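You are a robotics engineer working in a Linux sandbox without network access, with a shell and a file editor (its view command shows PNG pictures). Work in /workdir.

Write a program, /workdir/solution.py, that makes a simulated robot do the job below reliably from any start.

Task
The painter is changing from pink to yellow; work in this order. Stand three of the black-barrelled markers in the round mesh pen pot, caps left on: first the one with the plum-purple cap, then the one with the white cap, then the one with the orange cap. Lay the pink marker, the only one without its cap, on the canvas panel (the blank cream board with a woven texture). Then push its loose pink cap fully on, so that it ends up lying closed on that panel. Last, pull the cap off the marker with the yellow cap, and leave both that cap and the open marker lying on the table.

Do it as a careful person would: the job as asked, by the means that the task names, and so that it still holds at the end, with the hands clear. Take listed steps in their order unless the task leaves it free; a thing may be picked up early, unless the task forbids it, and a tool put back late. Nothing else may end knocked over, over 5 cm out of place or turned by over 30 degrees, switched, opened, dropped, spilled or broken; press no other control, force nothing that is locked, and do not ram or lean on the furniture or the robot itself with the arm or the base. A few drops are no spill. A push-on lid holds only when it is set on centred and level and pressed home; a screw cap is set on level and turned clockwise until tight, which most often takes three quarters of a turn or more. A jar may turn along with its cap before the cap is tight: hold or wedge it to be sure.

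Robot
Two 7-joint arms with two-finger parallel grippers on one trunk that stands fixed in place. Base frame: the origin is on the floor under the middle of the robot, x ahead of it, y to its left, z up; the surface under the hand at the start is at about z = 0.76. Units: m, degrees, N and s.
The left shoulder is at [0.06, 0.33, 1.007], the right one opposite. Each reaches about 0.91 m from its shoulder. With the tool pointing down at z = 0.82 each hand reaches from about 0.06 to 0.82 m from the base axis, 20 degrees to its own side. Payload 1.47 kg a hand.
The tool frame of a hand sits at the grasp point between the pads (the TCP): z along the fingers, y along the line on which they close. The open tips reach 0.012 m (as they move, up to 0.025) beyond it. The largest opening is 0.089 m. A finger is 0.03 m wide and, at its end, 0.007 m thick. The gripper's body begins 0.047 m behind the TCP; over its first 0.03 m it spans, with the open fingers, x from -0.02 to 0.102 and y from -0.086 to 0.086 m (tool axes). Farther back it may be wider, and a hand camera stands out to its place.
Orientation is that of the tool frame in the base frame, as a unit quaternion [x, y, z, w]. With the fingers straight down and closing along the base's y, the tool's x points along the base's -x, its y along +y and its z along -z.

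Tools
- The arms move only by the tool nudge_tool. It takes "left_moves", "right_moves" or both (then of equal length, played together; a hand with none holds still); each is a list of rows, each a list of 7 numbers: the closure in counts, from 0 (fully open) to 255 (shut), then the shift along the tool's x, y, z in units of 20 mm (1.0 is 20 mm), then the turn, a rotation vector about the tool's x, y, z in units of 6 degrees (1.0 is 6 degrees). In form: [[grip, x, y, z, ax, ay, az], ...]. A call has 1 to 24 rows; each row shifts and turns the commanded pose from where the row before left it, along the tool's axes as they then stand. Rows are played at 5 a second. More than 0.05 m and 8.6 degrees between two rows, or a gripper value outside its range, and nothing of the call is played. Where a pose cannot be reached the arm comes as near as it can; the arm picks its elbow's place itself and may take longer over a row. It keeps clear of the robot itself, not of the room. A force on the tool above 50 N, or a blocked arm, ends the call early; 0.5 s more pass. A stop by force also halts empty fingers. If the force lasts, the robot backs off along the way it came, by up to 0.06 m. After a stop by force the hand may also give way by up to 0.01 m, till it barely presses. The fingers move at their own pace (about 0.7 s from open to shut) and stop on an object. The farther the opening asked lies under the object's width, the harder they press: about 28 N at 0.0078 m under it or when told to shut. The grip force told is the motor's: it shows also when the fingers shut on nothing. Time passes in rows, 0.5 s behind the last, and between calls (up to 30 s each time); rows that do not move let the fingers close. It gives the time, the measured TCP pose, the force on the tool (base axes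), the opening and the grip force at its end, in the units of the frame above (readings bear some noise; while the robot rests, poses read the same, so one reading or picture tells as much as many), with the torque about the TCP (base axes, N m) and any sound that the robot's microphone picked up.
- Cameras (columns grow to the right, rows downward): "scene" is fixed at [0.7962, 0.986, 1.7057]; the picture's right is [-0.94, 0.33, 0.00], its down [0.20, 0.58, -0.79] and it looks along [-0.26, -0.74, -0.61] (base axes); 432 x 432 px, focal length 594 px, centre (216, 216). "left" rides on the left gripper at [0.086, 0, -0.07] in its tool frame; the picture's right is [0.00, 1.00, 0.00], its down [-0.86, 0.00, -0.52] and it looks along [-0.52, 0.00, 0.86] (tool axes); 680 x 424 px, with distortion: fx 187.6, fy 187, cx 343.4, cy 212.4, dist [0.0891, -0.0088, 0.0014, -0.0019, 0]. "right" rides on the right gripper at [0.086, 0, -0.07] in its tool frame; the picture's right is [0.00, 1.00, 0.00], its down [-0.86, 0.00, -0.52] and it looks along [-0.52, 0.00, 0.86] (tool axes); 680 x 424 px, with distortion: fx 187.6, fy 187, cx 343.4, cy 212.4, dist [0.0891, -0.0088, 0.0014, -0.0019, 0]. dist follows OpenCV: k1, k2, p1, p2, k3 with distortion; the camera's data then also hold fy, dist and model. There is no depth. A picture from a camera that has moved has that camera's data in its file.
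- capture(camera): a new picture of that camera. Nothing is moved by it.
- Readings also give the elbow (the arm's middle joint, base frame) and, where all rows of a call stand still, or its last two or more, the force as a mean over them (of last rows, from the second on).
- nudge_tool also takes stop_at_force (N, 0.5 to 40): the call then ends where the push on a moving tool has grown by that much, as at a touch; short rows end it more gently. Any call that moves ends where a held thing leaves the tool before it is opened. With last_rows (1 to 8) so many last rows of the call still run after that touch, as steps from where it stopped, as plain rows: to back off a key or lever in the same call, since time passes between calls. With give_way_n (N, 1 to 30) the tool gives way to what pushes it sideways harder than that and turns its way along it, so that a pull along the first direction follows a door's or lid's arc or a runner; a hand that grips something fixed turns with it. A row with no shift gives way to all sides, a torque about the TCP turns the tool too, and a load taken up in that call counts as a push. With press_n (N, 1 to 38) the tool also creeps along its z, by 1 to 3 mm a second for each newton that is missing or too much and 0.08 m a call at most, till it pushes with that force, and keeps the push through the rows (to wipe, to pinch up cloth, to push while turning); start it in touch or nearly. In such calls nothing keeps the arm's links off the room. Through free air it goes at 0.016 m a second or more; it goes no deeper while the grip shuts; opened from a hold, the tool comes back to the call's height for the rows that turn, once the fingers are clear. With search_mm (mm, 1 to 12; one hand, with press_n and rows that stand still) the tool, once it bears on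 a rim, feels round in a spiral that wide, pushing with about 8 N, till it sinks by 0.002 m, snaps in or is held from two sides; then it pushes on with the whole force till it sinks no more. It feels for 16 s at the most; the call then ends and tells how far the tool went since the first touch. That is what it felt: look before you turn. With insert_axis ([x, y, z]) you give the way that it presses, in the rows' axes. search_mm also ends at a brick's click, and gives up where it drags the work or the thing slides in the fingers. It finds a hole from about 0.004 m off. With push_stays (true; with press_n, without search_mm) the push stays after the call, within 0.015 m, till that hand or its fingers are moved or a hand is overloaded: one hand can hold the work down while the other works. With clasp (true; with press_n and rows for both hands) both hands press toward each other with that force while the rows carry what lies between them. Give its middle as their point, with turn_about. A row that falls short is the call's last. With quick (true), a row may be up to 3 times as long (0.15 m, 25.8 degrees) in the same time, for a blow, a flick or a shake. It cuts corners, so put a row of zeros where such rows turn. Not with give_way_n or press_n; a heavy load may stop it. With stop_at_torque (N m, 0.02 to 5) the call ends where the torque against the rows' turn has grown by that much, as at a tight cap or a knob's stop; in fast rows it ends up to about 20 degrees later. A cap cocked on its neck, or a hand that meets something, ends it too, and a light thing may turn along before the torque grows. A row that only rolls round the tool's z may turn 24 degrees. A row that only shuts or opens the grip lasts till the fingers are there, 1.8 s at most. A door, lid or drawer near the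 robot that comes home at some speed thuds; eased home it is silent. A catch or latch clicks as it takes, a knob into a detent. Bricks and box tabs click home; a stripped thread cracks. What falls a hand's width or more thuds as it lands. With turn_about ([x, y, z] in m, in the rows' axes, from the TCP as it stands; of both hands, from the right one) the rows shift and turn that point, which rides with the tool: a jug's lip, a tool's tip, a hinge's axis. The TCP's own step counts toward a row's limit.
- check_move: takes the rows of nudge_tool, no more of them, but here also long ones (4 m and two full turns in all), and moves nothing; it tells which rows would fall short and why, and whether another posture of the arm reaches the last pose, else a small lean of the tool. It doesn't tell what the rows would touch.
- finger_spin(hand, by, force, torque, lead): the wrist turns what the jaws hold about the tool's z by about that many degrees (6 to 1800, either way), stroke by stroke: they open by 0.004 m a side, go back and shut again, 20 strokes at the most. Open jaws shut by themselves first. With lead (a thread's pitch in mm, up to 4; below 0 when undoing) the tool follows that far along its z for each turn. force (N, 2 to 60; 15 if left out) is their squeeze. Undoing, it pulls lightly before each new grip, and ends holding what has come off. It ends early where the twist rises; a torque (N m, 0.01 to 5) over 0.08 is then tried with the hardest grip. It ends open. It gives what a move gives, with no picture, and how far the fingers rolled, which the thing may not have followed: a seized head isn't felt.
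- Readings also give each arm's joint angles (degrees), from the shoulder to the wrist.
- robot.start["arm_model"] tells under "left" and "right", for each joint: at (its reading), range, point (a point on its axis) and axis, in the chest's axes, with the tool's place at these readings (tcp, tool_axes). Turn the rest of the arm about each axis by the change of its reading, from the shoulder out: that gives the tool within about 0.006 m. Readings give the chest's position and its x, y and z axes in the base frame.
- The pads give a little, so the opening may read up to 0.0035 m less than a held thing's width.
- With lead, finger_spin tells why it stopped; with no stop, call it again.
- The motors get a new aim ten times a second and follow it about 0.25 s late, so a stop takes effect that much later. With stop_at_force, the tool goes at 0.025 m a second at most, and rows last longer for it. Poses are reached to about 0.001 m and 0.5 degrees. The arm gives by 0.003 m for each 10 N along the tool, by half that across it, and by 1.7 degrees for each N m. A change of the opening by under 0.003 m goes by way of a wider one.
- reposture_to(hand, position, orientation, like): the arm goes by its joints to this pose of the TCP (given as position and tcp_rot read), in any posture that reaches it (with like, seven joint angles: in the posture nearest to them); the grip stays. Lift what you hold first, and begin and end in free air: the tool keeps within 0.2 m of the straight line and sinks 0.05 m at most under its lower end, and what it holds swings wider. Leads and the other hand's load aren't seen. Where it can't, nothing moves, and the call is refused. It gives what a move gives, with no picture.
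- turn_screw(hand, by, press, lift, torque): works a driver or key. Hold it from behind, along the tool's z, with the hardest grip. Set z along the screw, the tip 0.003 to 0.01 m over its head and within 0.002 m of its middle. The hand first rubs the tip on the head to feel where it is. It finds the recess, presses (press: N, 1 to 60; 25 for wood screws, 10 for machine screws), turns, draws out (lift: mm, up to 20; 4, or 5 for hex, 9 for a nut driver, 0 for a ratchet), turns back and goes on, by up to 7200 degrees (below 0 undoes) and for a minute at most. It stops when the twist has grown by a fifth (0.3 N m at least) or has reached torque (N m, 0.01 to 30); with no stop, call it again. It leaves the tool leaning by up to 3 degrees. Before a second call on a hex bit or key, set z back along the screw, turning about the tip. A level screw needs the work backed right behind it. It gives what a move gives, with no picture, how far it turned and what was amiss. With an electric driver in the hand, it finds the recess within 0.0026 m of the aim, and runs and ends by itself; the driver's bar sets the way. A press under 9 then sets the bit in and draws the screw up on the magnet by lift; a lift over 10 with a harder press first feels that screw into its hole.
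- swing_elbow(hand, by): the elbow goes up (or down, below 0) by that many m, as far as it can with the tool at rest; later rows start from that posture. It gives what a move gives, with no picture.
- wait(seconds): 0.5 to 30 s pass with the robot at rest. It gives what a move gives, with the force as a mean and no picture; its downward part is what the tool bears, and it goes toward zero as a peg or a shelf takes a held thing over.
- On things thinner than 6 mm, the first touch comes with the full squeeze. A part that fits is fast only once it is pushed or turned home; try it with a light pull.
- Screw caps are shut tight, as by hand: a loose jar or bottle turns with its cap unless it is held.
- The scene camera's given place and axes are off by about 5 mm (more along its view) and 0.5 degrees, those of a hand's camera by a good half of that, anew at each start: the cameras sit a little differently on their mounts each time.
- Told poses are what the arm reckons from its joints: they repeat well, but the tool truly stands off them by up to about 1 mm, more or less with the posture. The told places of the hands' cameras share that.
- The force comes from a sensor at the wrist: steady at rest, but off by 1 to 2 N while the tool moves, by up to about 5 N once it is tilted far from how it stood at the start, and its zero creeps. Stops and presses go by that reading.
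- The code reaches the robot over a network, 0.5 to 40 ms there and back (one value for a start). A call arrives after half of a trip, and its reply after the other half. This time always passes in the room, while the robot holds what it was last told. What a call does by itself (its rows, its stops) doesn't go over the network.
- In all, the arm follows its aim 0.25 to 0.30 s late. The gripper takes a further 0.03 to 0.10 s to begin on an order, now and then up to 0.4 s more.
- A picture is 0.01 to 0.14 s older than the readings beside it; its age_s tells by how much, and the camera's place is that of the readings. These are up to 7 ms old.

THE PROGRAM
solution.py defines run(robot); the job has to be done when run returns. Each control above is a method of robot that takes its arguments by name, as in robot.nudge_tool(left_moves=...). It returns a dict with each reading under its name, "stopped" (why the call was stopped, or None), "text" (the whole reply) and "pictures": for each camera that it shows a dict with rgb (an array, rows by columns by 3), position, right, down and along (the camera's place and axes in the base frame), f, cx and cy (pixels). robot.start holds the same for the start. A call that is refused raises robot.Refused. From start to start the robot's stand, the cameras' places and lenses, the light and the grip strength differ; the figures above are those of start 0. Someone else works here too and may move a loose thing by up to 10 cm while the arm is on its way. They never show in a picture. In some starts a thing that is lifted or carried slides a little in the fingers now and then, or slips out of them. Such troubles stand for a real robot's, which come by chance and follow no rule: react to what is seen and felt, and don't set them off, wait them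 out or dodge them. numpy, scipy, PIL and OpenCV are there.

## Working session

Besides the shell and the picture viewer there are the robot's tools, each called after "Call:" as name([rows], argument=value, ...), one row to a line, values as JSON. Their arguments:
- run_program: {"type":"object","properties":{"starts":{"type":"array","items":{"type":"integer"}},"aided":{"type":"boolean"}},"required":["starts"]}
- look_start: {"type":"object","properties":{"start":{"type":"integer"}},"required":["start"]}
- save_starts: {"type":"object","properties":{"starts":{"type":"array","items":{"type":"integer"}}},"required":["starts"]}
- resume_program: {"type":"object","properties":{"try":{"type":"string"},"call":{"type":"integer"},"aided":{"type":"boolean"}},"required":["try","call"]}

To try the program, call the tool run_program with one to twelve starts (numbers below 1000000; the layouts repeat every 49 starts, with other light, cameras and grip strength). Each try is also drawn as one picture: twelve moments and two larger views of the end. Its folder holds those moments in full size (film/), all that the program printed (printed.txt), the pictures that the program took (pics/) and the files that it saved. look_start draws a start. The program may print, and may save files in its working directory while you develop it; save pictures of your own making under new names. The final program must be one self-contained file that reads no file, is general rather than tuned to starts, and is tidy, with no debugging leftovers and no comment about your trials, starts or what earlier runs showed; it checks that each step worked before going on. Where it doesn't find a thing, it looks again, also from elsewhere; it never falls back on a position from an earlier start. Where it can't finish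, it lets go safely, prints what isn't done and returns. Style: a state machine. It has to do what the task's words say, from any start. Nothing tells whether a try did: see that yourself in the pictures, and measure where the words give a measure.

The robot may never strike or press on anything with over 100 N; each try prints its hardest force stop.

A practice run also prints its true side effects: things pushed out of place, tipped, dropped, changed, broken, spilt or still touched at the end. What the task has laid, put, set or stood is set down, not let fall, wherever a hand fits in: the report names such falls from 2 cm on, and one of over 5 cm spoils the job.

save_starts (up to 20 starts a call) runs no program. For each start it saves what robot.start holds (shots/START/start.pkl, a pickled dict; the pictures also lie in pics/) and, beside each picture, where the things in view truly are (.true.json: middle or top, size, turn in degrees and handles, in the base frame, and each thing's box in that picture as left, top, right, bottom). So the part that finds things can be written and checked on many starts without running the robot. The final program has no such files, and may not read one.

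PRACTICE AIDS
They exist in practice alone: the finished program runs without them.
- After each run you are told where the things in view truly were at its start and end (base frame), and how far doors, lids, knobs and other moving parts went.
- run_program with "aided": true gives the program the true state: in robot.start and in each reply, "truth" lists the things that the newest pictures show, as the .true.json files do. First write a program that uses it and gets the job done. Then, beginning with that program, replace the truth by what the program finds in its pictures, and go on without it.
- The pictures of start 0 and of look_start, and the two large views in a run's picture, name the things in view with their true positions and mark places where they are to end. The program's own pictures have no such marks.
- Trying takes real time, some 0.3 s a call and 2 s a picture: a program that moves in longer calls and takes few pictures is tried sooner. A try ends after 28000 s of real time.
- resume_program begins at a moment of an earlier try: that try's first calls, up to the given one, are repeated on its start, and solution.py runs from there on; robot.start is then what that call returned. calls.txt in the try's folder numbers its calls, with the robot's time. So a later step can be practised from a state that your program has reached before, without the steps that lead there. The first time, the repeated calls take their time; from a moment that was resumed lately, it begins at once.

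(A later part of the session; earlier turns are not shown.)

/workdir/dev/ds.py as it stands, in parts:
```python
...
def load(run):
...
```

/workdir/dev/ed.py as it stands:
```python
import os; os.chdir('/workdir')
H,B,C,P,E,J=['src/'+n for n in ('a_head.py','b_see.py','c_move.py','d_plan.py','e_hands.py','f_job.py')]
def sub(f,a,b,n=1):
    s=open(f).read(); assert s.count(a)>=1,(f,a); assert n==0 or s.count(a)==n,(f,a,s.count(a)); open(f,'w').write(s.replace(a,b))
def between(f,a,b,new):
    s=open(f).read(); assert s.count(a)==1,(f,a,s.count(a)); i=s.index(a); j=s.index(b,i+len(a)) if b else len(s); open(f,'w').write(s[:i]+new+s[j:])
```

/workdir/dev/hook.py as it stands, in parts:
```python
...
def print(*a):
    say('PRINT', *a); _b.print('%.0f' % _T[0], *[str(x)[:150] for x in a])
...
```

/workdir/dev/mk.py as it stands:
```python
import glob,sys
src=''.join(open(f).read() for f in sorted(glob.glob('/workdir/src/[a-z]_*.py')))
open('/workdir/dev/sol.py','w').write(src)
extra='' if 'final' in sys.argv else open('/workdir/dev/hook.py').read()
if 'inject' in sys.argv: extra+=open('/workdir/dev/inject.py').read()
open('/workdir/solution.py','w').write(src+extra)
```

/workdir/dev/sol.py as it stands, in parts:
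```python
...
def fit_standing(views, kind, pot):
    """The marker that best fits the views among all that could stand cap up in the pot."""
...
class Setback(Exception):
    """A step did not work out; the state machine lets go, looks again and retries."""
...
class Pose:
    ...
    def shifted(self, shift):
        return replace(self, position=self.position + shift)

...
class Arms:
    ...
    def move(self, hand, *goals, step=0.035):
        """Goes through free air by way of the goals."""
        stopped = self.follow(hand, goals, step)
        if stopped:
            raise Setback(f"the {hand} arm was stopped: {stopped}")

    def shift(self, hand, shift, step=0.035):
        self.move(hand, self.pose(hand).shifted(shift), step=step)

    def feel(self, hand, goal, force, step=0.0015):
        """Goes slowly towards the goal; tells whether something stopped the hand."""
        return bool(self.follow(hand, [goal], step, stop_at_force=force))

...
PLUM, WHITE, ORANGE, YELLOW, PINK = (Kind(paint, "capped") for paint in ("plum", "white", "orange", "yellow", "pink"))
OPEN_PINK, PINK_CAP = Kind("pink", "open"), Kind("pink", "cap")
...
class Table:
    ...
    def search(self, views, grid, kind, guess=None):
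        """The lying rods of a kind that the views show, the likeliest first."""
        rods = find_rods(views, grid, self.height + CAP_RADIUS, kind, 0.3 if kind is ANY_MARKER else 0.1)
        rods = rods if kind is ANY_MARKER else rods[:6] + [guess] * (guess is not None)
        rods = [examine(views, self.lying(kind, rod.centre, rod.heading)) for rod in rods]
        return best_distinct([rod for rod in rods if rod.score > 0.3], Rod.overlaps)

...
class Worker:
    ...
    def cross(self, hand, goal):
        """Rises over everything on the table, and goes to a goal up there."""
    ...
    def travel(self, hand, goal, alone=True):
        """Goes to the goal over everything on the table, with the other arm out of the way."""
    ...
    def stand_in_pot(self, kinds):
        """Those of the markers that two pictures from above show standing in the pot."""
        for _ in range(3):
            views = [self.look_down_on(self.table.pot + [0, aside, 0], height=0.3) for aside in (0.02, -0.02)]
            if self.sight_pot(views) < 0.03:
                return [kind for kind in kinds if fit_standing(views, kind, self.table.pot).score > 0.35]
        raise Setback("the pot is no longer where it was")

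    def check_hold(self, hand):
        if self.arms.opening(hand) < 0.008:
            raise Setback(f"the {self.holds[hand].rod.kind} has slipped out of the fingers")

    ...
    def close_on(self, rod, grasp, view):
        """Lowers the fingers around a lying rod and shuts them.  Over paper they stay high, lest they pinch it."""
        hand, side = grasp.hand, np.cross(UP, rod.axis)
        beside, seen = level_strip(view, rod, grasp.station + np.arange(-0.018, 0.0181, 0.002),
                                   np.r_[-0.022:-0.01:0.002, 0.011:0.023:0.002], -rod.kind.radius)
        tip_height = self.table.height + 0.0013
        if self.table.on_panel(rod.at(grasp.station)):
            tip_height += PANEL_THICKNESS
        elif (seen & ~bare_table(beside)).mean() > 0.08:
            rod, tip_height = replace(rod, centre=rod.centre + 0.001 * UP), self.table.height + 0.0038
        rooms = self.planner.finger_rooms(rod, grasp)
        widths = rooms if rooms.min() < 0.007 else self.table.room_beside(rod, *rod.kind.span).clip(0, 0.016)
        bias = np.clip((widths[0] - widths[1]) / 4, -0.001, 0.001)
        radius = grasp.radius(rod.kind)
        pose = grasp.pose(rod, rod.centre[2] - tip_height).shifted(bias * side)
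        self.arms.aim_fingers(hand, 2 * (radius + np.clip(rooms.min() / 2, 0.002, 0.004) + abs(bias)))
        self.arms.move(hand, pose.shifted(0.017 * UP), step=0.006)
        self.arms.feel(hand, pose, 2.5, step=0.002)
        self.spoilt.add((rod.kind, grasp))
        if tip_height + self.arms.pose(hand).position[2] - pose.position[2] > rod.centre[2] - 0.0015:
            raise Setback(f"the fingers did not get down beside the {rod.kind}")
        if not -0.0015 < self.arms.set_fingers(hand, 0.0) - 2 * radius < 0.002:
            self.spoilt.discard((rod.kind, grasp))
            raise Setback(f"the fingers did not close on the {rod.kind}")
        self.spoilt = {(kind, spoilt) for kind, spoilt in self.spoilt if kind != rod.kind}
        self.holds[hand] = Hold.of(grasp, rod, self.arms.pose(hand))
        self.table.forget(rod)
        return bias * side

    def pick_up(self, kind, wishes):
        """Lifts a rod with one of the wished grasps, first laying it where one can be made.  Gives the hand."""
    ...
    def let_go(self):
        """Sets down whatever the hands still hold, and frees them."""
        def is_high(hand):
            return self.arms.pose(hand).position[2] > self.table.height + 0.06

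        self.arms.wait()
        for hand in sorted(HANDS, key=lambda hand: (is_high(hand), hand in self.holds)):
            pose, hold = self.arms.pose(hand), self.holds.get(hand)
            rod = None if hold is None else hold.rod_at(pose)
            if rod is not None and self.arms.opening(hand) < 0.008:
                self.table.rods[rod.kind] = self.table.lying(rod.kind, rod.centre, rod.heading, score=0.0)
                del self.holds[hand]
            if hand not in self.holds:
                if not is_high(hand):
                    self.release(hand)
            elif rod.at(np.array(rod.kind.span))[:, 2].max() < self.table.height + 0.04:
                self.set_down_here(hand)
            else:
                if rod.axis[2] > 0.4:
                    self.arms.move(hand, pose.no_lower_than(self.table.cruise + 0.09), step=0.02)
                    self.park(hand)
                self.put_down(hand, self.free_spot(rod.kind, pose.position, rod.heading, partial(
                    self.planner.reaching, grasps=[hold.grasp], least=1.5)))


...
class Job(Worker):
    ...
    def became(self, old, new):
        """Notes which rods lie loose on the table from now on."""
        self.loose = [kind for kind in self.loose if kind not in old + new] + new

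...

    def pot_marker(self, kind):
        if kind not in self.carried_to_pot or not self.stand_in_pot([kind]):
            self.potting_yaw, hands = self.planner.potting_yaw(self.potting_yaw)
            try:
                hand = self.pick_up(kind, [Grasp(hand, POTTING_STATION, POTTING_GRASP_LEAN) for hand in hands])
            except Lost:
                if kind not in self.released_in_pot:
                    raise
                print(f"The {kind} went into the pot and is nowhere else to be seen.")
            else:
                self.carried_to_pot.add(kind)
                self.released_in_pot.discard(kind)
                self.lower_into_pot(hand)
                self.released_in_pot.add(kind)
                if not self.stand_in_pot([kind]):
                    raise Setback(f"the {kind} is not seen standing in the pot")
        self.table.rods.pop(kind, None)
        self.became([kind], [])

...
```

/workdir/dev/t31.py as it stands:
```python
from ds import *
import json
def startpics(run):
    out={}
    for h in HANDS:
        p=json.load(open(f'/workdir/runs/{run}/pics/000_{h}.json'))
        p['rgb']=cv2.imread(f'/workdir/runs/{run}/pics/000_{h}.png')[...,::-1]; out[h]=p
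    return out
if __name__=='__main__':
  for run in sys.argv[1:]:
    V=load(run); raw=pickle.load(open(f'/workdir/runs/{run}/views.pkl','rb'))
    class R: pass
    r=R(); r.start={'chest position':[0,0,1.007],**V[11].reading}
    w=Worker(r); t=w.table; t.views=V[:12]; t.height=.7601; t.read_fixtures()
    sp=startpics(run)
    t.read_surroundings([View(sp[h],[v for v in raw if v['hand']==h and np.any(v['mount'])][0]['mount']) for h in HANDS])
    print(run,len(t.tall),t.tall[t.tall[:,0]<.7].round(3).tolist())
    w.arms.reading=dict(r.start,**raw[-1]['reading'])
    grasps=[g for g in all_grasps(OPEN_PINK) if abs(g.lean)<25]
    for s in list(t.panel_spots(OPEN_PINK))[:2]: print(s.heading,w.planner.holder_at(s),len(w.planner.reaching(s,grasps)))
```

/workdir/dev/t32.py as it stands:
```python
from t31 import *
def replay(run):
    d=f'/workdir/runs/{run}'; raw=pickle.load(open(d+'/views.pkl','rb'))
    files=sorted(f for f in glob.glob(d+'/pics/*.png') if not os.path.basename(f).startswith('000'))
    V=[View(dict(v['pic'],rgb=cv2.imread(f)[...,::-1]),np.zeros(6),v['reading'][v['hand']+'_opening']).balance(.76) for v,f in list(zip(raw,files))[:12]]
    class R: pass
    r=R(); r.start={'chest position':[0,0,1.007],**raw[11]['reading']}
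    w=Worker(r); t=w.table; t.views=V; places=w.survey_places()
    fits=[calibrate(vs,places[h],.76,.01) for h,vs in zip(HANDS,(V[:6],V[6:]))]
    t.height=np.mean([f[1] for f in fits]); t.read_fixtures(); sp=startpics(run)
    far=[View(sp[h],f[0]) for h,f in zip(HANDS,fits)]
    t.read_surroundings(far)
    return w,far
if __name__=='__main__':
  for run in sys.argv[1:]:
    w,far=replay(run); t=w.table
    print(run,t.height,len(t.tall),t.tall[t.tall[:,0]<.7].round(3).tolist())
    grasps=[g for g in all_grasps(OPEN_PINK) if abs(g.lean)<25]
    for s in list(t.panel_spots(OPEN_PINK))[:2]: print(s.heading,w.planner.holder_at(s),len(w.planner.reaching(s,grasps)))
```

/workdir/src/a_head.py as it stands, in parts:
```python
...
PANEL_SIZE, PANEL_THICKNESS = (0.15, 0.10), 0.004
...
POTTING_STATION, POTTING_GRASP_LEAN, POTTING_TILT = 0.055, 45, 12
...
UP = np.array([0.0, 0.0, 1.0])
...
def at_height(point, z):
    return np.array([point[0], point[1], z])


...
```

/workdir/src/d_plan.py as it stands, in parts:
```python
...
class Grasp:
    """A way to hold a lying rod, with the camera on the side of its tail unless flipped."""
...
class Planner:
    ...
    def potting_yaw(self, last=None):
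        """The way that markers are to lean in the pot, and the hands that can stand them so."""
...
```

```bash
cd /workdir/dev; cat > e41.py <<'E'
from ed import *
between(J,'        ready = home.shifted(0.045','    def leave_pink','''        back, side = 0.045 * marker.axis, np.cross(UP, marker.axis)
        self.travel(helper, home.shifted(back + 0.012 * UP), alone=False)
        for aim in (home.shifted(aside * side) for aside in (0, 0.002, -0.002)):
            self.arms.move(helper, aim.shifted(back), step=0.004)
            if self.push_home(helper, aim, marker.axis):
                self.became([OPEN_PINK, PINK_CAP], [PINK])
                self.holds[holder].rod.kind = PINK
                del self.holds[helper]
                return None
            self.arms.move(helper, aim.shifted(back), step=0.006)
        self.mouth_known = False
        self.arms.shift(helper, 0.01 * marker.axis + 0.06 * UP, step=0.006)
        raise Setback("the pink cap did not snap on")

    def push_home(self, hand, home, axis):
        """Slips the held cap over the nib, gently, then presses it on; tells whether it snapped."""
        self.arms.heard = ""
        if self.arms.feel(hand, home.shifted(0.024 * axis), 4, step=0.002):
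            return False
        for force, beyond in ((10, 0.008), (20, 0.016)):
            for holding in self.holds:
                self.check_hold(holding)
            self.arms.feel(hand, home.shifted(-beyond * axis), force, step=0.002)
            if "snap" in self.arms.heard:
                return True
        return False

''')
E
python3 e41.py; python3 mk.py inject; awk 'length>120' ../src/*.py; python3 t32.py 014_start9 2>&1 | tail -3; grep -n -B12 -A3 "snap" ../runs/014_start12/log.txt | cut -c1-190 | head -60
```

```text
014_start9 0.7600912518555663 25 []
90.0 right 79
-90.00000000000001 None 74
165- 396.2 > close_on <pink cap [679.7, 58.6, 766.9] h-5.7 e0.0 s0.98 err(1.8 -1.3 -1.1) tilt90> G(left -3 -15) view
166- 401.7    feel left 2.5 False [[678.0, 59.5, 791.5] y-6 l-15] left [-0.6, -0.7, 0.5] [0.3, 0.2, 0.0]
167- 402.8    set_fingers left 0.0000 -> 0.0140
168- 404.8 PRINT INJECT hold pink cap
169- 417.9    reposture right [[430.6, 179.3, 939.5] y90 l-15] [20, 29, 38, 94, -11, 51, 149] [57, 24, -7, 94, 16, 52, 133] 0.0011
170- 419.4    pic 200 right
171- 419.4    find -> <open pink marker [430.7, 199.6, 769.9] h89.9 e0.0 s0.98 err(-1.4 -0.7 -0.1) tilt90>
172- 419.4    rooms [0.0255, 0.0255] [0.04, 0.04]
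173- 419.4 > close_on <open pink marker [430.7, 199.6, 769.9] h89.9 e0.0 s0.98 err(-1.4 -0.7 -0.1) tilt90> G(right -20 -15) view
174- 424.9    feel right 2.5 False [[430.1, 179.9, 793.6] y90 l-15] left [0.6, -0.5, -0.1] [0.0, 0.0, 0.1]
175- 426.0    set_fingers right 0.0000 -> 0.0119
176- 442.7    feel left 4 True [[430.3, 279.0, 802.0] y-90 l-13] left [-0.1, -6.5, 0.0] [0.1, 0.0, -0.1]
177: 446.5 PRINT Setback (push the pink cap on): the pink cap did not snap on
178- 446.5 > let_go
179- 447.5 > set_down_here right
180- 449.5    feel right 1.5 True [[429.8, 177.2, 794.5] y89 l-17] left [0.1, 0.6, -5.8] [0.1, 0.2, 0.4]
--
195- 493.0    find -> <pink cap [421.0, 361.3, 766.9] h-90.5 e0.0 s0.99 err(2.7 1.1 -1.1) tilt90>
196- 493.0    rooms [0.0245, 0.0245] [0.04, 0.04]
197- 493.0 > close_on <pink cap [421.0, 361.3, 766.9] h-90.5 e0.0 s0.99 err(2.7 1.1 -1.1) tilt90> G(left -3 -15) view
198- 498.2    feel left 2.5 False [[421.6, 366.7, 789.9] y-90 l-15] left [-0.5, -0.5, -0.4] [0.0, 0.5, 0.8]
199- 499.3    set_fingers left 0.0000 -> 0.0144
200- 510.5    pic 243 right
201- 510.5    find -> <open pink marker [430.0, 197.5, 769.9] h89.5 e0.0 s0.99 err(-1.5 -0.1 -0.1) tilt90>
202- 510.5    rooms [0.0255, 0.0255] [0.04, 0.04]
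203- 510.5 > close_on <open pink marker [430.0, 197.5, 769.9] h89.5 e0.0 s0.99 err(-1.5 -0.1 -0.1) tilt90> G(right -20 -15) view
204- 515.7    feel right 2.5 False [[429.9, 176.9, 792.8] y90 l-15] left [-0.0, 0.4, 0.7] [0.1, -0.3, 0.2]
205- 516.9    set_fingers right 0.0000 -> 0.0119
206- 527.8    feel left 4 False [[430.5, 273.5, 797.3] y-90 l-13] left [0.4, 0.1, -0.1] [0.4, -0.2, 0.2]
207: 531.9       >> 252 heard: snap
208- 531.9    feel left 10 False [[431.1, 244.8, 795.9] y-90 l-13] left [-0.4, -3.2, 0.3] [1.5, 7.5, -1.2]
209- 531.9 > leave_pink
210- 531.9 > let_go
```

Call:
run_program(starts=[9,11,12], aided=true)

```text
start 9: the program ran to its end; ended at 1046 s after 487 calls; force stops 0; side effects: none; picture: runs/015_start9/film.png
truly, at the start (base frame, m): plum paint marker middle [0.644, 0.112, 0.767], turned -125.0 degrees; pen pot middle [0.48, -0.1, 0.809], turned -90.0 degrees; white paint marker middle [0.658, 0.099, 0.768], turned -155.0 degrees; orange paint marker middle [0.748, -0.144, 0.767], turned -123.0 degrees; pink paint marker middle [0.706, -0.039, 0.766], turned -110.0 degrees; small canvas panel middle [0.43, 0.15, 0.762], turned -90.0 degrees; yellow paint marker middle [0.743, -0.094, 0.767], turned -123.0 degrees; painting table top [0.72, 0.05, 0.76], turned -90.0 degrees; daisy sketch card middle [0.59, -0.335, 0.762], its own corners [[0.541, -0.294, 0.76], [0.534, -0.367, 0.76], [0.639, -0.376, 0.76], [0.645, -0.303, 0.76]], 100% lying open; paper test strip middle [0.662, -0.131, 0.761], its own corners [[0.649, -0.052, 0.76], [0.654, -0.21, 0.76], [0.676, -0.21, 0.76], [0.67, -0.052, 0.76]], 100% lying open; eraser middle [0.6, -0.42, 0.766], turned -164.0 degrees
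truly, at the end (base frame, m): plum paint marker middle [0.473, -0.114, 0.824], turned 10.0 degrees; pen pot middle [0.48, -0.1, 0.809], turned -90.0 degrees; white paint marker middle [0.486, -0.118, 0.824], turned 73.0 degrees; orange paint marker middle [0.462, -0.104, 0.824], turned 71.0 degrees; pink paint marker middle [0.435, 0.139, 0.771], turned -173.0 degrees; small canvas panel middle [0.433, 0.135, 0.762], turned -88.0 degrees; yellow paint marker middle [0.419, -0.34, 0.766], turned 104.0 degrees; painting table top [0.72, 0.05, 0.76], turned -90.0 degrees; yellow marker cap middle [0.443, -0.438, 0.767], turned -168.0 degrees; title card middle [0.575, -0.525, 0.762], its own corners [[0.535, -0.463, 0.76], [0.539, -0.59, 0.76], [0.615, -0.587, 0.76], [0.611, -0.46, 0.76]], 100% lying open; eraser middle [0.6, -0.42, 0.766], turned -164.0 degrees; blank watercolour card middle [0.6, 0.385, 0.761], its own corners [[0.545, 0.418, 0.76], [0.55, 0.344, 0.76], [0.655, 0.352, 0.76], [0.65, 0.425, 0.76]], 100% lying open; daisy sketch card middle [0.59, -0.335, 0.762], its own corners [[0.541, -0.294, 0.76], [0.534, -0.367, 0.76], [0.639, -0.376, 0.76], [0.645, -0.303, 0.76]], 100% lying open; pink marker cap middle [0.434, 0.187, 0.771], turned -179.0 degrees; white marker cap middle [0.477, -0.132, 0.869], turned 73.0 degrees; plum marker cap middle [0.464, -0.129, 0.868], turned 10.0 degrees
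0 scenario A
168 INJECT drop capped plum marker
176 Setback (stand the plum marker in the pot): the right arm was stopped: the held thing left the tool
204 Setback (stand the plum marker in the pot): the fingers did not get down beside the capped plum marker
320 Setback (stand the plum marker in the pot): the fingers did not get down beside the capped plum marker
614 INJECT drop pink cap
622 Setback (push the pink cap on): the left arm was stopped: the held thing left the tool
720 Setback (push the pink cap on): the pink cap did not snap on
1046 The job is done.

start 11: the program ran to its end; ended at 736 s after 351 calls; force stops 0; side effects: none; picture: runs/015_start11/film.png
truly, at the start (base frame, m): plum paint marker middle [0.594, 0.112, 0.767], turned -125.0 degrees; pen pot middle [0.43, -0.1, 0.809], turned -90.0 degrees; white paint marker middle [0.608, 0.099, 0.768], turned -155.0 degrees; orange paint marker middle [0.698, -0.144, 0.767], turned -123.0 degrees; pink paint marker middle [0.656, -0.039, 0.766], turned -110.0 degrees; small canvas panel middle [0.38, 0.15, 0.762], turned -90.0 degrees; yellow paint marker middle [0.693, -0.094, 0.767], turned -123.0 degrees; painting table top [0.67, 0.05, 0.76], turned -90.0 degrees; plum marker cap middle [0.613, 0.157, 0.769], turned -126.0 degrees
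truly, at the end (base frame, m): plum paint marker middle [0.421, -0.113, 0.824], turned 17.0 degrees; pen pot middle [0.43, -0.1, 0.809], turned -90.0 degrees; white paint marker middle [0.435, -0.119, 0.824], turned 48.0 degrees; orange paint marker middle [0.412, -0.101, 0.824], turned 47.0 degrees; pink paint marker middle [0.379, 0.147, 0.771], turned -70.0 degrees; small canvas panel middle [0.38, 0.15, 0.762], turned -90.0 degrees; yellow paint marker middle [0.362, -0.399, 0.766], turned -91.0 degrees; painting table top [0.67, 0.05, 0.76], turned -90.0 degrees; title card middle [0.525, -0.525, 0.762], its own corners [[0.485, -0.463, 0.76], [0.489, -0.59, 0.76], [0.565, -0.587, 0.76], [0.561, -0.46, 0.76]], 100% lying open; yellow marker cap middle [0.365, -0.298, 0.767], turned -2.0 degrees; eraser middle [0.55, -0.42, 0.766], turned -164.0 degrees; blank watercolour card middle [0.55, 0.385, 0.761], its own corners [[0.495, 0.418, 0.76], [0.5, 0.344, 0.76], [0.605, 0.352, 0.76], [0.6, 0.425, 0.76]], 100% lying open; daisy sketch card middle [0.54, -0.335, 0.762], its own corners [[0.491, -0.294, 0.76], [0.484, -0.367, 0.76], [0.589, -0.376, 0.76], [0.595, -0.303, 0.76]], 100% lying open; pink marker cap middle [0.379, 0.195, 0.772], turned -93.0 degrees; drawing pencil middle [0.64, -0.48, 0.764], turned -78.0 degrees; white marker cap middle [0.425, -0.132, 0.87], turned 48.0 degrees
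0 scenario C
74 INJECT belief capped plum marker
203 Setback (stand the plum marker in the pot): the capped plum marker is not seen standing in the pot
279 The capped plum marker went into the pot and is nowhere else to be seen.
279 INJECT belief capped white marker
350 INJECT belief capped orange marker
453 INJECT belief open pink marker
511 INJECT belief pink cap
618 INJECT belief capped yellow marker
736 The job is done.

start 12: the program ran to its end; ended at 587 s after 281 calls; force stops 0; side effects: none; picture: runs/015_start12/film.png
truly, at the start (base frame, m): plum paint marker middle [0.644, 0.162, 0.767], turned -125.0 degrees; pen pot middle [0.48, -0.05, 0.809], turned -90.0 degrees; white paint marker middle [0.658, 0.149, 0.768], turned -155.0 degrees; orange paint marker middle [0.748, -0.094, 0.767], turned -123.0 degrees; pink paint marker middle [0.706, 0.011, 0.766], turned -110.0 degrees; small canvas panel middle [0.43, 0.2, 0.762], turned -90.0 degrees; yellow paint marker middle [0.743, -0.044, 0.767], turned -123.0 degrees; painting table top [0.72, 0.1, 0.76], turned -90.0 degrees
truly, at the end (base frame, m): plum paint marker middle [0.48, -0.066, 0.824], turned 27.0 degrees; pen pot middle [0.48, -0.05, 0.809], turned -90.0 degrees; white paint marker middle [0.494, -0.054, 0.821], turned 92.0 degrees; orange paint marker middle [0.467, -0.062, 0.824], turned 87.0 degrees; pink paint marker middle [0.431, 0.194, 0.771], turned -30.0 degrees; small canvas panel middle [0.43, 0.2, 0.762], turned -90.0 degrees; yellow paint marker middle [0.441, -0.353, 0.766], turned -91.0 degrees; painting table top [0.72, 0.1, 0.76], turned -90.0 degrees; title card middle [0.575, -0.475, 0.762], its own corners [[0.535, -0.413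, 0.76], [0.539, -0.54, 0.76], [0.615, -0.537, 0.76], [0.611, -0.41, 0.76]], 100% lying open; pink marker cap middle [0.431, 0.243, 0.772], turned -93.0 degrees; yellow marker cap middle [0.442, -0.253, 0.767], turned -2.0 degrees; blank watercolour card middle [0.6, 0.435, 0.761], its own corners [[0.545, 0.468, 0.76], [0.55, 0.394, 0.76], [0.655, 0.402, 0.76], [0.65, 0.475, 0.76]], 100% lying open; eraser middle [0.6, -0.37, 0.766], turned -164.0 degrees; ink pad middle [0.61, -0.625, 0.768], turned -90.0 degrees; daisy sketch card middle [0.59, -0.285, 0.762], its own corners [[0.541, -0.244, 0.76], [0.534, -0.317, 0.76], [0.639, -0.326, 0.76], [0.645, -0.253, 0.76]], 100% lying open; drawing pencil middle [0.69, -0.43, 0.764], turned -78.0 degrees
0 scenario D
159 INJECT hold capped plum marker
213 INJECT hold capped white marker
301 INJECT hold capped orange marker
350 INJECT hold open pink marker
406 INJECT hold pink cap
494 INJECT hold capped yellow marker
587 The job is done.
```

```bash
cd /workdir/runs; cut -c1-175 015_start9/log.txt | grep -v -E "pic |reposture|rooms|set_fingers|calibrate" | awk '($1>170 && $1<400) || ($1>600 && $1<900)' | grep -v -E "find_pot|> let_go|set_down_here" | head -75; echo; cut -c1-175 015_start11/log.txt | awk '$1>190 && $1<206' | grep -v reposture
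```

```text
 171.2    dropping at [[491.2, 159.8, 964.8] y-159 l22]
 172.3       >> 75 heard: thud, thud
 175.7 PRINT Setback (stand the plum marker in the pot): the right arm was stopped: the held thing left the tool
 176.7 > pot_marker capped plum marker
 183.7    fit_standing -> <capped plum marker [466.3, -125.2, 825.9] h-174.4 e83.8 s0.00 err(75.0 286.2 56.9) tilt87>
 183.7    potting_yaw 250.0000 -> (250.0000, (left, right))
 183.7 > look_for capped plum marker
 186.6    find -> <capped plum marker [514.6, 167.9, 766.3] h-159.0 e0.0 s0.99 err(-1.8 -0.3 -2.7) tilt87>
 197.9    find -> <capped plum marker [515.4, 167.9, 766.3] h-158.9 e0.0 s0.99 err(-2.6 0.0 -2.7) tilt87>
 197.9 > close_on <capped plum marker [515.4, 167.9, 766.3] h-158.9 e0.0 s0.99 err(-2.6 0.0 -2.7) tilt87> G(left 55 45) view
 203.5    feel left 2.5 False [[457.1, 145.5, 794.1] y-159 l45] left [0.2, -0.1, -0.5] [0.5, 0.5, -0.4]
 203.5 PRINT Setback (stand the plum marker in the pot): the fingers did not get down beside the capped plum marker
 203.5 > survey
 281.8    find_panel -> ([0.432, 0.15, 0.7638], 90.0000, 0.9166)
 281.8    find -> <capped plum marker [514.1, 167.1, 766.3] h-158.3 e0.0 s0.96 err(-1.1 0.3 -2.7) tilt87>
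 281.8    find -> <capped white marker [660.1, 97.4, 766.3] h68.3 e0.0 s1.00 err(-0.7 -2.6 -1.7) tilt89>
 281.8    find -> <capped orange marker [753.8, -149.5, 766.3] h57.4 e0.0 s0.83 err(-1.5 -7.8 -0.7) tilt89>
 281.8    find -> <capped yellow marker [745.9, -95.1, 766.3] h55.4 e0.0 s0.89 err(0.7 -3.0 -0.7) tilt89>
 281.8    find -> <open pink marker [709.3, -40.2, 765.8] h69.4 e0.0 s1.00 err(1.6 -1.9 -0.2) tilt90>
 281.8    find -> <pink cap [680.8, 10.7, 766.8] h175.0 e0.0 s0.99 err(-2.7 -0.9 -1.2) tilt90>
 281.8 > pot_marker capped plum marker
 308.4    fit_standing -> <capped plum marker [463.2, -125.2, 826.3] h-154.0 e88.6 s0.00 err(173.0 240.7 57.3) tilt87>
 308.4    potting_yaw 250.0000 -> (250.0000, (left, right))
 314.0    find -> <capped plum marker [514.7, 167.6, 766.3] h-159.6 e0.0 s1.00 err(-1.8 -0.0 -2.7) tilt87>
 314.0 > close_on <capped plum marker [514.7, 167.6, 766.3] h-159.6 e0.0 s1.00 err(-1.8 -0.0 -2.7) tilt87> G(right 55 45) view
 319.5    feel right 2.5 False [[456.7, 145.8, 793.6] y-160 l45] left [-0.4, 0.2, -0.0] [0.4, 0.4, 0.1]
 319.5 PRINT Setback (stand the plum marker in the pot): the fingers did not get down beside the capped plum marker
 324.7 > pot_marker capped plum marker
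 329.3    fit_standing -> <capped plum marker [476.9, -126.3, 825.4] h-70.6 e80.3 s0.00 err(264.8 -131.2 56.4) tilt87>
 329.3    potting_yaw 250.0000 -> (250.0000, (left, right))
 339.5    find -> <capped plum marker [514.4, 166.8, 766.3] h-159.9 e0.0 s0.91 err(-1.3 0.6 -2.7) tilt87>
 339.5 > close_on <capped plum marker [514.4, 166.8, 766.3] h-159.9 e0.0 s0.91 err(-1.3 0.6 -2.7) tilt87> G(left 0 0) view
 345.0    feel left 2.5 False [[515.0, 166.7, 787.2] y-160 l-0] left [-0.6, 0.1, -0.8] [-0.1, 0.1, 0.2]
 348.1 > put_down left <capped plum marker [560.0, 280.0, 766.3] h180.0 e0.0 s1.00 err(-47.0 -113.0 -2.7) tilt87>
 359.3    feel left 1.5 True [[560.7, 279.4, 786.7] y-180 l-0] left [-0.6, -0.4, -4.4] [-0.3, 0.3, 0.5]
 373.1    find -> <capped plum marker [560.0, 279.2, 766.3] h-178.5 e0.0 s1.00 err(-1.0 -0.1 -0.7) tilt89>
 373.1 > close_on <capped plum marker [560.0, 279.2, 766.3] h-178.5 e0.0 s1.00 err(-1.0 -0.1 -0.7) tilt89> G(right 55 45) view
 378.6    feel right 2.5 False [[498.1, 277.7, 789.9] y-178 l45] left [-0.4, -0.2, -0.3] [0.1, 0.2, 0.1]
 381.8 > lower_into_pot right
 390.0    fit_held -> <capped plum marker [471.0, -131.8, 961.0] h-109.9 e77.0 s0.63 err(-0.2 -0.1 -0.0) tilt12>
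 394.7    feel right 2.5 False [[477.4, -110.7, 965.0] y-110 l-34] left [-0.1, -0.5, 0.3] [-0.2, 0.0, 0.2]
 398.7    feel right 2.5 False [[482.1, -97.1, 894.8] y-110 l-33] left [0.3, -0.1, 0.0] [0.1, 0.1, -0.2]
 606.0    find -> <pink cap [679.1, 10.4, 766.8] h175.1 e0.0 s0.93 err(-1.2 0.5 -1.2) tilt90>
 606.0 > close_on <pink cap [679.1, 10.4, 766.8] h-4.9 e-0.0 s0.93 err(1.2 -0.5 -1.2) tilt90> G(left -3 -15) view
 611.4    feel left 2.5 False [[677.6, 10.4, 791.8] y-5 l-15] left [-0.8, 0.2, 0.1] [0.7, -0.1, 0.1]
 614.5 PRINT INJECT drop pink cap
 617.1    dropping at [[650.0, 51.8, 945.8] y0 l-14]
 618.3       >> 291 heard: thud
 621.6 PRINT Setback (push the pink cap on): the left arm was stopped: the held thing left the tool
 622.6 > cap_pink
 622.6 > look_for pink cap
 626.2    find -> <pink cap [651.2, 49.4, 766.8] h-175.8 e0.0 s0.98 err(-2.1 1.7 -4.2) tilt100>
 632.4    find -> <pink cap [656.8, 51.4, 766.8] h4.9 e0.0 s0.67 err(7.8 -0.3 -4.2) tilt100>
 632.4 > close_on <pink cap [656.8, 51.4, 766.8] h4.9 e0.0 s0.67 err(7.8 -0.3 -4.2) tilt100> G(left -3 -15) view
 637.8    feel left 2.5 False [[654.6, 51.9, 792.3] y5 l-15] left [-0.1, -0.7, -0.4] [0.6, -0.3, 0.3]
 656.4    find -> <open pink marker [432.8, 145.6, 769.8] h90.0 e0.0 s0.99 err(0.6 -0.8 -0.2) tilt90>
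 656.4 > close_on <open pink marker [432.8, 145.6, 769.8] h90.0 e0.0 s0.99 err(0.6 -0.8 -0.2) tilt90> G(right -20 -15) view
 661.6    feel right 2.5 False [[433.0, 125.6, 793.8] y-270 l-15] left [-0.2, -0.2, -0.4] [0.5, -0.3, 0.1]
 679.4    feel left 4 False [[432.7, 218.0, 799.7] y-90 l-13] left [-0.2, 0.5, 0.1] [0.3, 0.2, -0.3]
 682.9    feel left 10 True [[432.8, 207.6, 798.7] y-89 l-12] left [-0.3, -21.1, -0.1] [1.1, 0.8, -1.1]
 686.9    feel left 20 False [[433.5, 181.8, 799.2] y-90 l-13] left [-0.9, -3.3, -0.9] [2.7, 7.6, -2.9]
 694.4    feel left 4 False [[431.0, 218.7, 799.8] y-90 l-12] left [-0.5, -0.2, 0.0] [0.5, 0.0, 0.0]
 698.7    feel left 10 False [[431.7, 188.1, 797.7] y-90 l-13] left [-1.2, -1.6, 0.9] [4.0, 2.1, -3.1]
 700.7    feel left 20 False [[431.6, 181.4, 797.8] y-90 l-13] left [-1.0, -2.9, 0.5] [4.7, 7.8, -3.5]
 708.2    feel left 4 False [[434.4, 218.2, 800.1] y-90 l-13] left [0.1, 0.3, -0.3] [0.5, -0.2, -0.3]
 712.4    feel left 10 False [[434.5, 187.2, 797.6] y-90 l-13] left [0.0, -0.7, 1.0] [1.2, 1.8, -3.6]
 714.3    feel left 20 False [[435.0, 180.6, 798.3] y-90 l-13] left [-0.4, -2.0, -0.0] [1.1, 7.0, -3.7]
 720.5 PRINT Setback (push the pink cap on): the pink cap did not snap on
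 720.5 > survey
 723.5    feel right 1.5 True [[434.6, 119.4, 796.3] y-270 l-16] left [-0.0, 0.7, -7.5] [0.6, -0.4, 0.4]
 727.6 > put_down left <pink cap [440.0, 320.0, 766.8] h-90.0 e0.0 s1.00 err(130.0 68.0 -224.2) tilt83>
 742.0    feel left 1.5 True [[440.4, 322.8, 792.0] y-91 l-15] left [-0.1, -0.1, -5.7] [0.9, -0.3, 0.1]
 816.9    find_panel -> ([0.434, 0.134, 0.7638], 93.0000, 0.8380)
 816.9    find -> <capped yellow marker [745.4, -95.7, 766.3] h54.5 e0.0 s0.98 err(0.1 -3.0 -0.7) tilt89>
 816.9    find -> <open pink marker [436.5, 141.2, 769.8] h89.9 e0.0 s1.00 err(1.2 -1.5 -0.2) tilt90>

 193.5    feel right 2.5 False [[431.5, -100.7, 896.3] y-130 l-33] left [0.5, 1.1, -0.0] [-0.1, -0.6, 0.3]
 196.1    feel right 1.5 True [[432.9, -99.1, 891.3] y-130 l-33] left [1.7, 2.6, -14.6] [-0.2, -0.8, 0.9]
 197.3    set_fingers right 0.0210 -> 0.0204
 202.2    pic 88 right
 203.4    pic 90 right
 203.4    find_pot -> ([0.43, -0.102, 0.7595], 0.7949)
 203.4    fit_standing -> <capped plum marker [419.6, -122.6, 824.0] h-129.1 e75.3 s0.33 err(8.2 3.6 -0.0) tilt21>
 203.4 PRINT Setback (stand the plum marker in the pot): the capped plum marker is not seen standing in the pot
 203.4 > let_go
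 204.6 > pot_marker capped plum marker
 205.9    pic 93 right
```

```bash
cd /workdir/dev; cat > t37.py <<'E'
from ds import *
import re
for run in sys.argv[1:]:
    V={v.n:v for v in load(run)}; pics=[]; out=[]; last=None
    for l in open(f'/workdir/runs/{run}/log.txt'):
        if m:=re.search(r'pic (\d+)',l): pics.append(int(m[1]))
        if m:=re.search(r'find_pot -> \((\[.*\])',l): pot=np.array(eval(m[1]))
        if 'fit_standing' in l and pics[-1]!=last:
            last=pics[-1]; out.append(' '.join('%.2f'%fit_standing([V[n] for n in pics[-2:]],k,pot).score for k in (PLUM,WHITE,ORANGE)))
    print(run,' | '.join(out),flush=True)
E
(python3 t37.py 015_start11 015_start12 014_start10 013_start101 013_start102 013_start103 > /tmp/o1.txt &) ; python3 t37.py 013_start104 013_start105 013_start106 013_start107 013_start108 014_start14; sleep 5; cat /tmp/o1.txt
```

```text
013_start104 0.81 0.29 0.00 | 0.85 0.87 0.00 | 0.79 0.94 0.83 | 0.76 0.91 0.89
013_start105 0.79 0.36 0.00 | 0.82 0.89 0.00 | 0.71 0.86 0.90 | 0.77 0.85 0.83
013_start106 0.62 0.28 0.00 | 0.73 0.60 0.00 | 0.49 0.67 0.91 | 0.60 0.75 0.90
013_start107 0.58 0.08 0.00 | 0.75 0.52 0.00 | 0.68 0.50 0.89 | 0.87 0.90 0.86
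013_start108 0.70 0.18 0.00 | 0.67 0.51 0.00 | 0.86 0.90 0.00 | 0.56 0.50 0.93 | 0.57 0.55 0.94
014_start14 0.73 0.40 0.00 | 0.86 0.90 0.00 | 0.80 0.88 0.85 | 0.82 0.90 0.85
015_start11 0.33 0.27 0.00 | 0.31 0.26 0.00 | 0.65 0.67 0.00 | 0.34 0.60 0.74 | 0.56 0.81 0.91
015_start12 0.86 0.31 0.00 | 0.87 0.89 0.00 | 0.82 0.84 0.91 | 0.89 0.89 0.97
014_start10 0.63 0.20 0.00 | 0.79 0.81 0.00 | 0.62 0.78 0.81 | 0.60 0.76 0.82
013_start101 0.60 0.20 0.00 | 0.65 0.66 0.00 | 0.47 0.56 0.83 | 0.64 0.75 0.85
013_start102 0.74 0.28 0.00 | 0.77 0.68 0.00 | 0.13 0.40 0.66 | 0.14 0.49 0.67
013_start103 0.51 0.15 0.00 | 0.54 0.32 0.00 | 0.57 0.35 0.00 | 0.33 0.21 0.78 | 0.58 0.53 0.85
```

```bash
cd /workdir/dev; cat > e42.py <<'E'
from ed import *
sub(J,'((10, 0.008), (20, 0.016))','((10, 0.008), (15, 0.017), (20, 0.026))')
between(J,'    def pot_marker(self, kind):','            else:\n                self.carried_to_pot.add','''    def pot_marker(self, kind):
        if kind not in self.released_in_pot or not self.stand_in_pot([kind]):
            self.potting_yaw, hands = self.planner.potting_yaw(self.potting_yaw)
            try:
                hand = self.pick_up(kind, [Grasp(hand, POTTING_STATION, POTTING_GRASP_LEAN) for hand in hands])
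            except Lost:
                if kind not in self.released_in_pot and not (kind in self.carried_to_pot and self.stand_in_pot([kind])):
                    raise
                print(f"The {kind} went into the pot and is nowhere else to be seen.")
''')
sub(E,'''                return [kind for kind in kinds if fit_standing(views, kind, self.table.pot).score > 0.35]''',
'''                return [kind for kind in kinds
                        if fit_standing(views, kind, self.table.pot).score > (0.35 if kind == WHITE else 0.1)]''')
sub(E,'''        """Those of the markers that two pictures from above show standing in the pot."""''','''        """Those of the markers that two pictures show standing in the pot, whose pale rim is much like a white cap."""''')
sub(E,'''            tip_height += PANEL_THICKNESS
''','''            tip_height += PANEL_THICKNESS
            rod = replace(rod, centre=at_height(rod.centre, self.table.height + PANEL_THICKNESS + rod.kind.radius))
''')
sub(E,'''                del self.holds[hand]
            if hand not in self.holds:''','''                self.mouth_known = False
                del self.holds[hand]
            if hand not in self.holds:''')
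E
python3 e42.py; python3 mk.py; awk 'length>120' ../src/*.py; grep -n "def lying" -A5 ../src/d_plan.py
```

```text
33:    def lying(self, kind, centre, heading, score=1.0):
34-        """A rod at rest on the table or on the panel."""
35-        rise = (BARREL_RADIUS + 0.0005 if kind.form == "capped" else kind.radius)
36-        rise += PANEL_THICKNESS if self.on_panel(centre) else 0
37-        return Rod(kind, at_height(centre, self.height + rise), direction(heading), score)
38-
```

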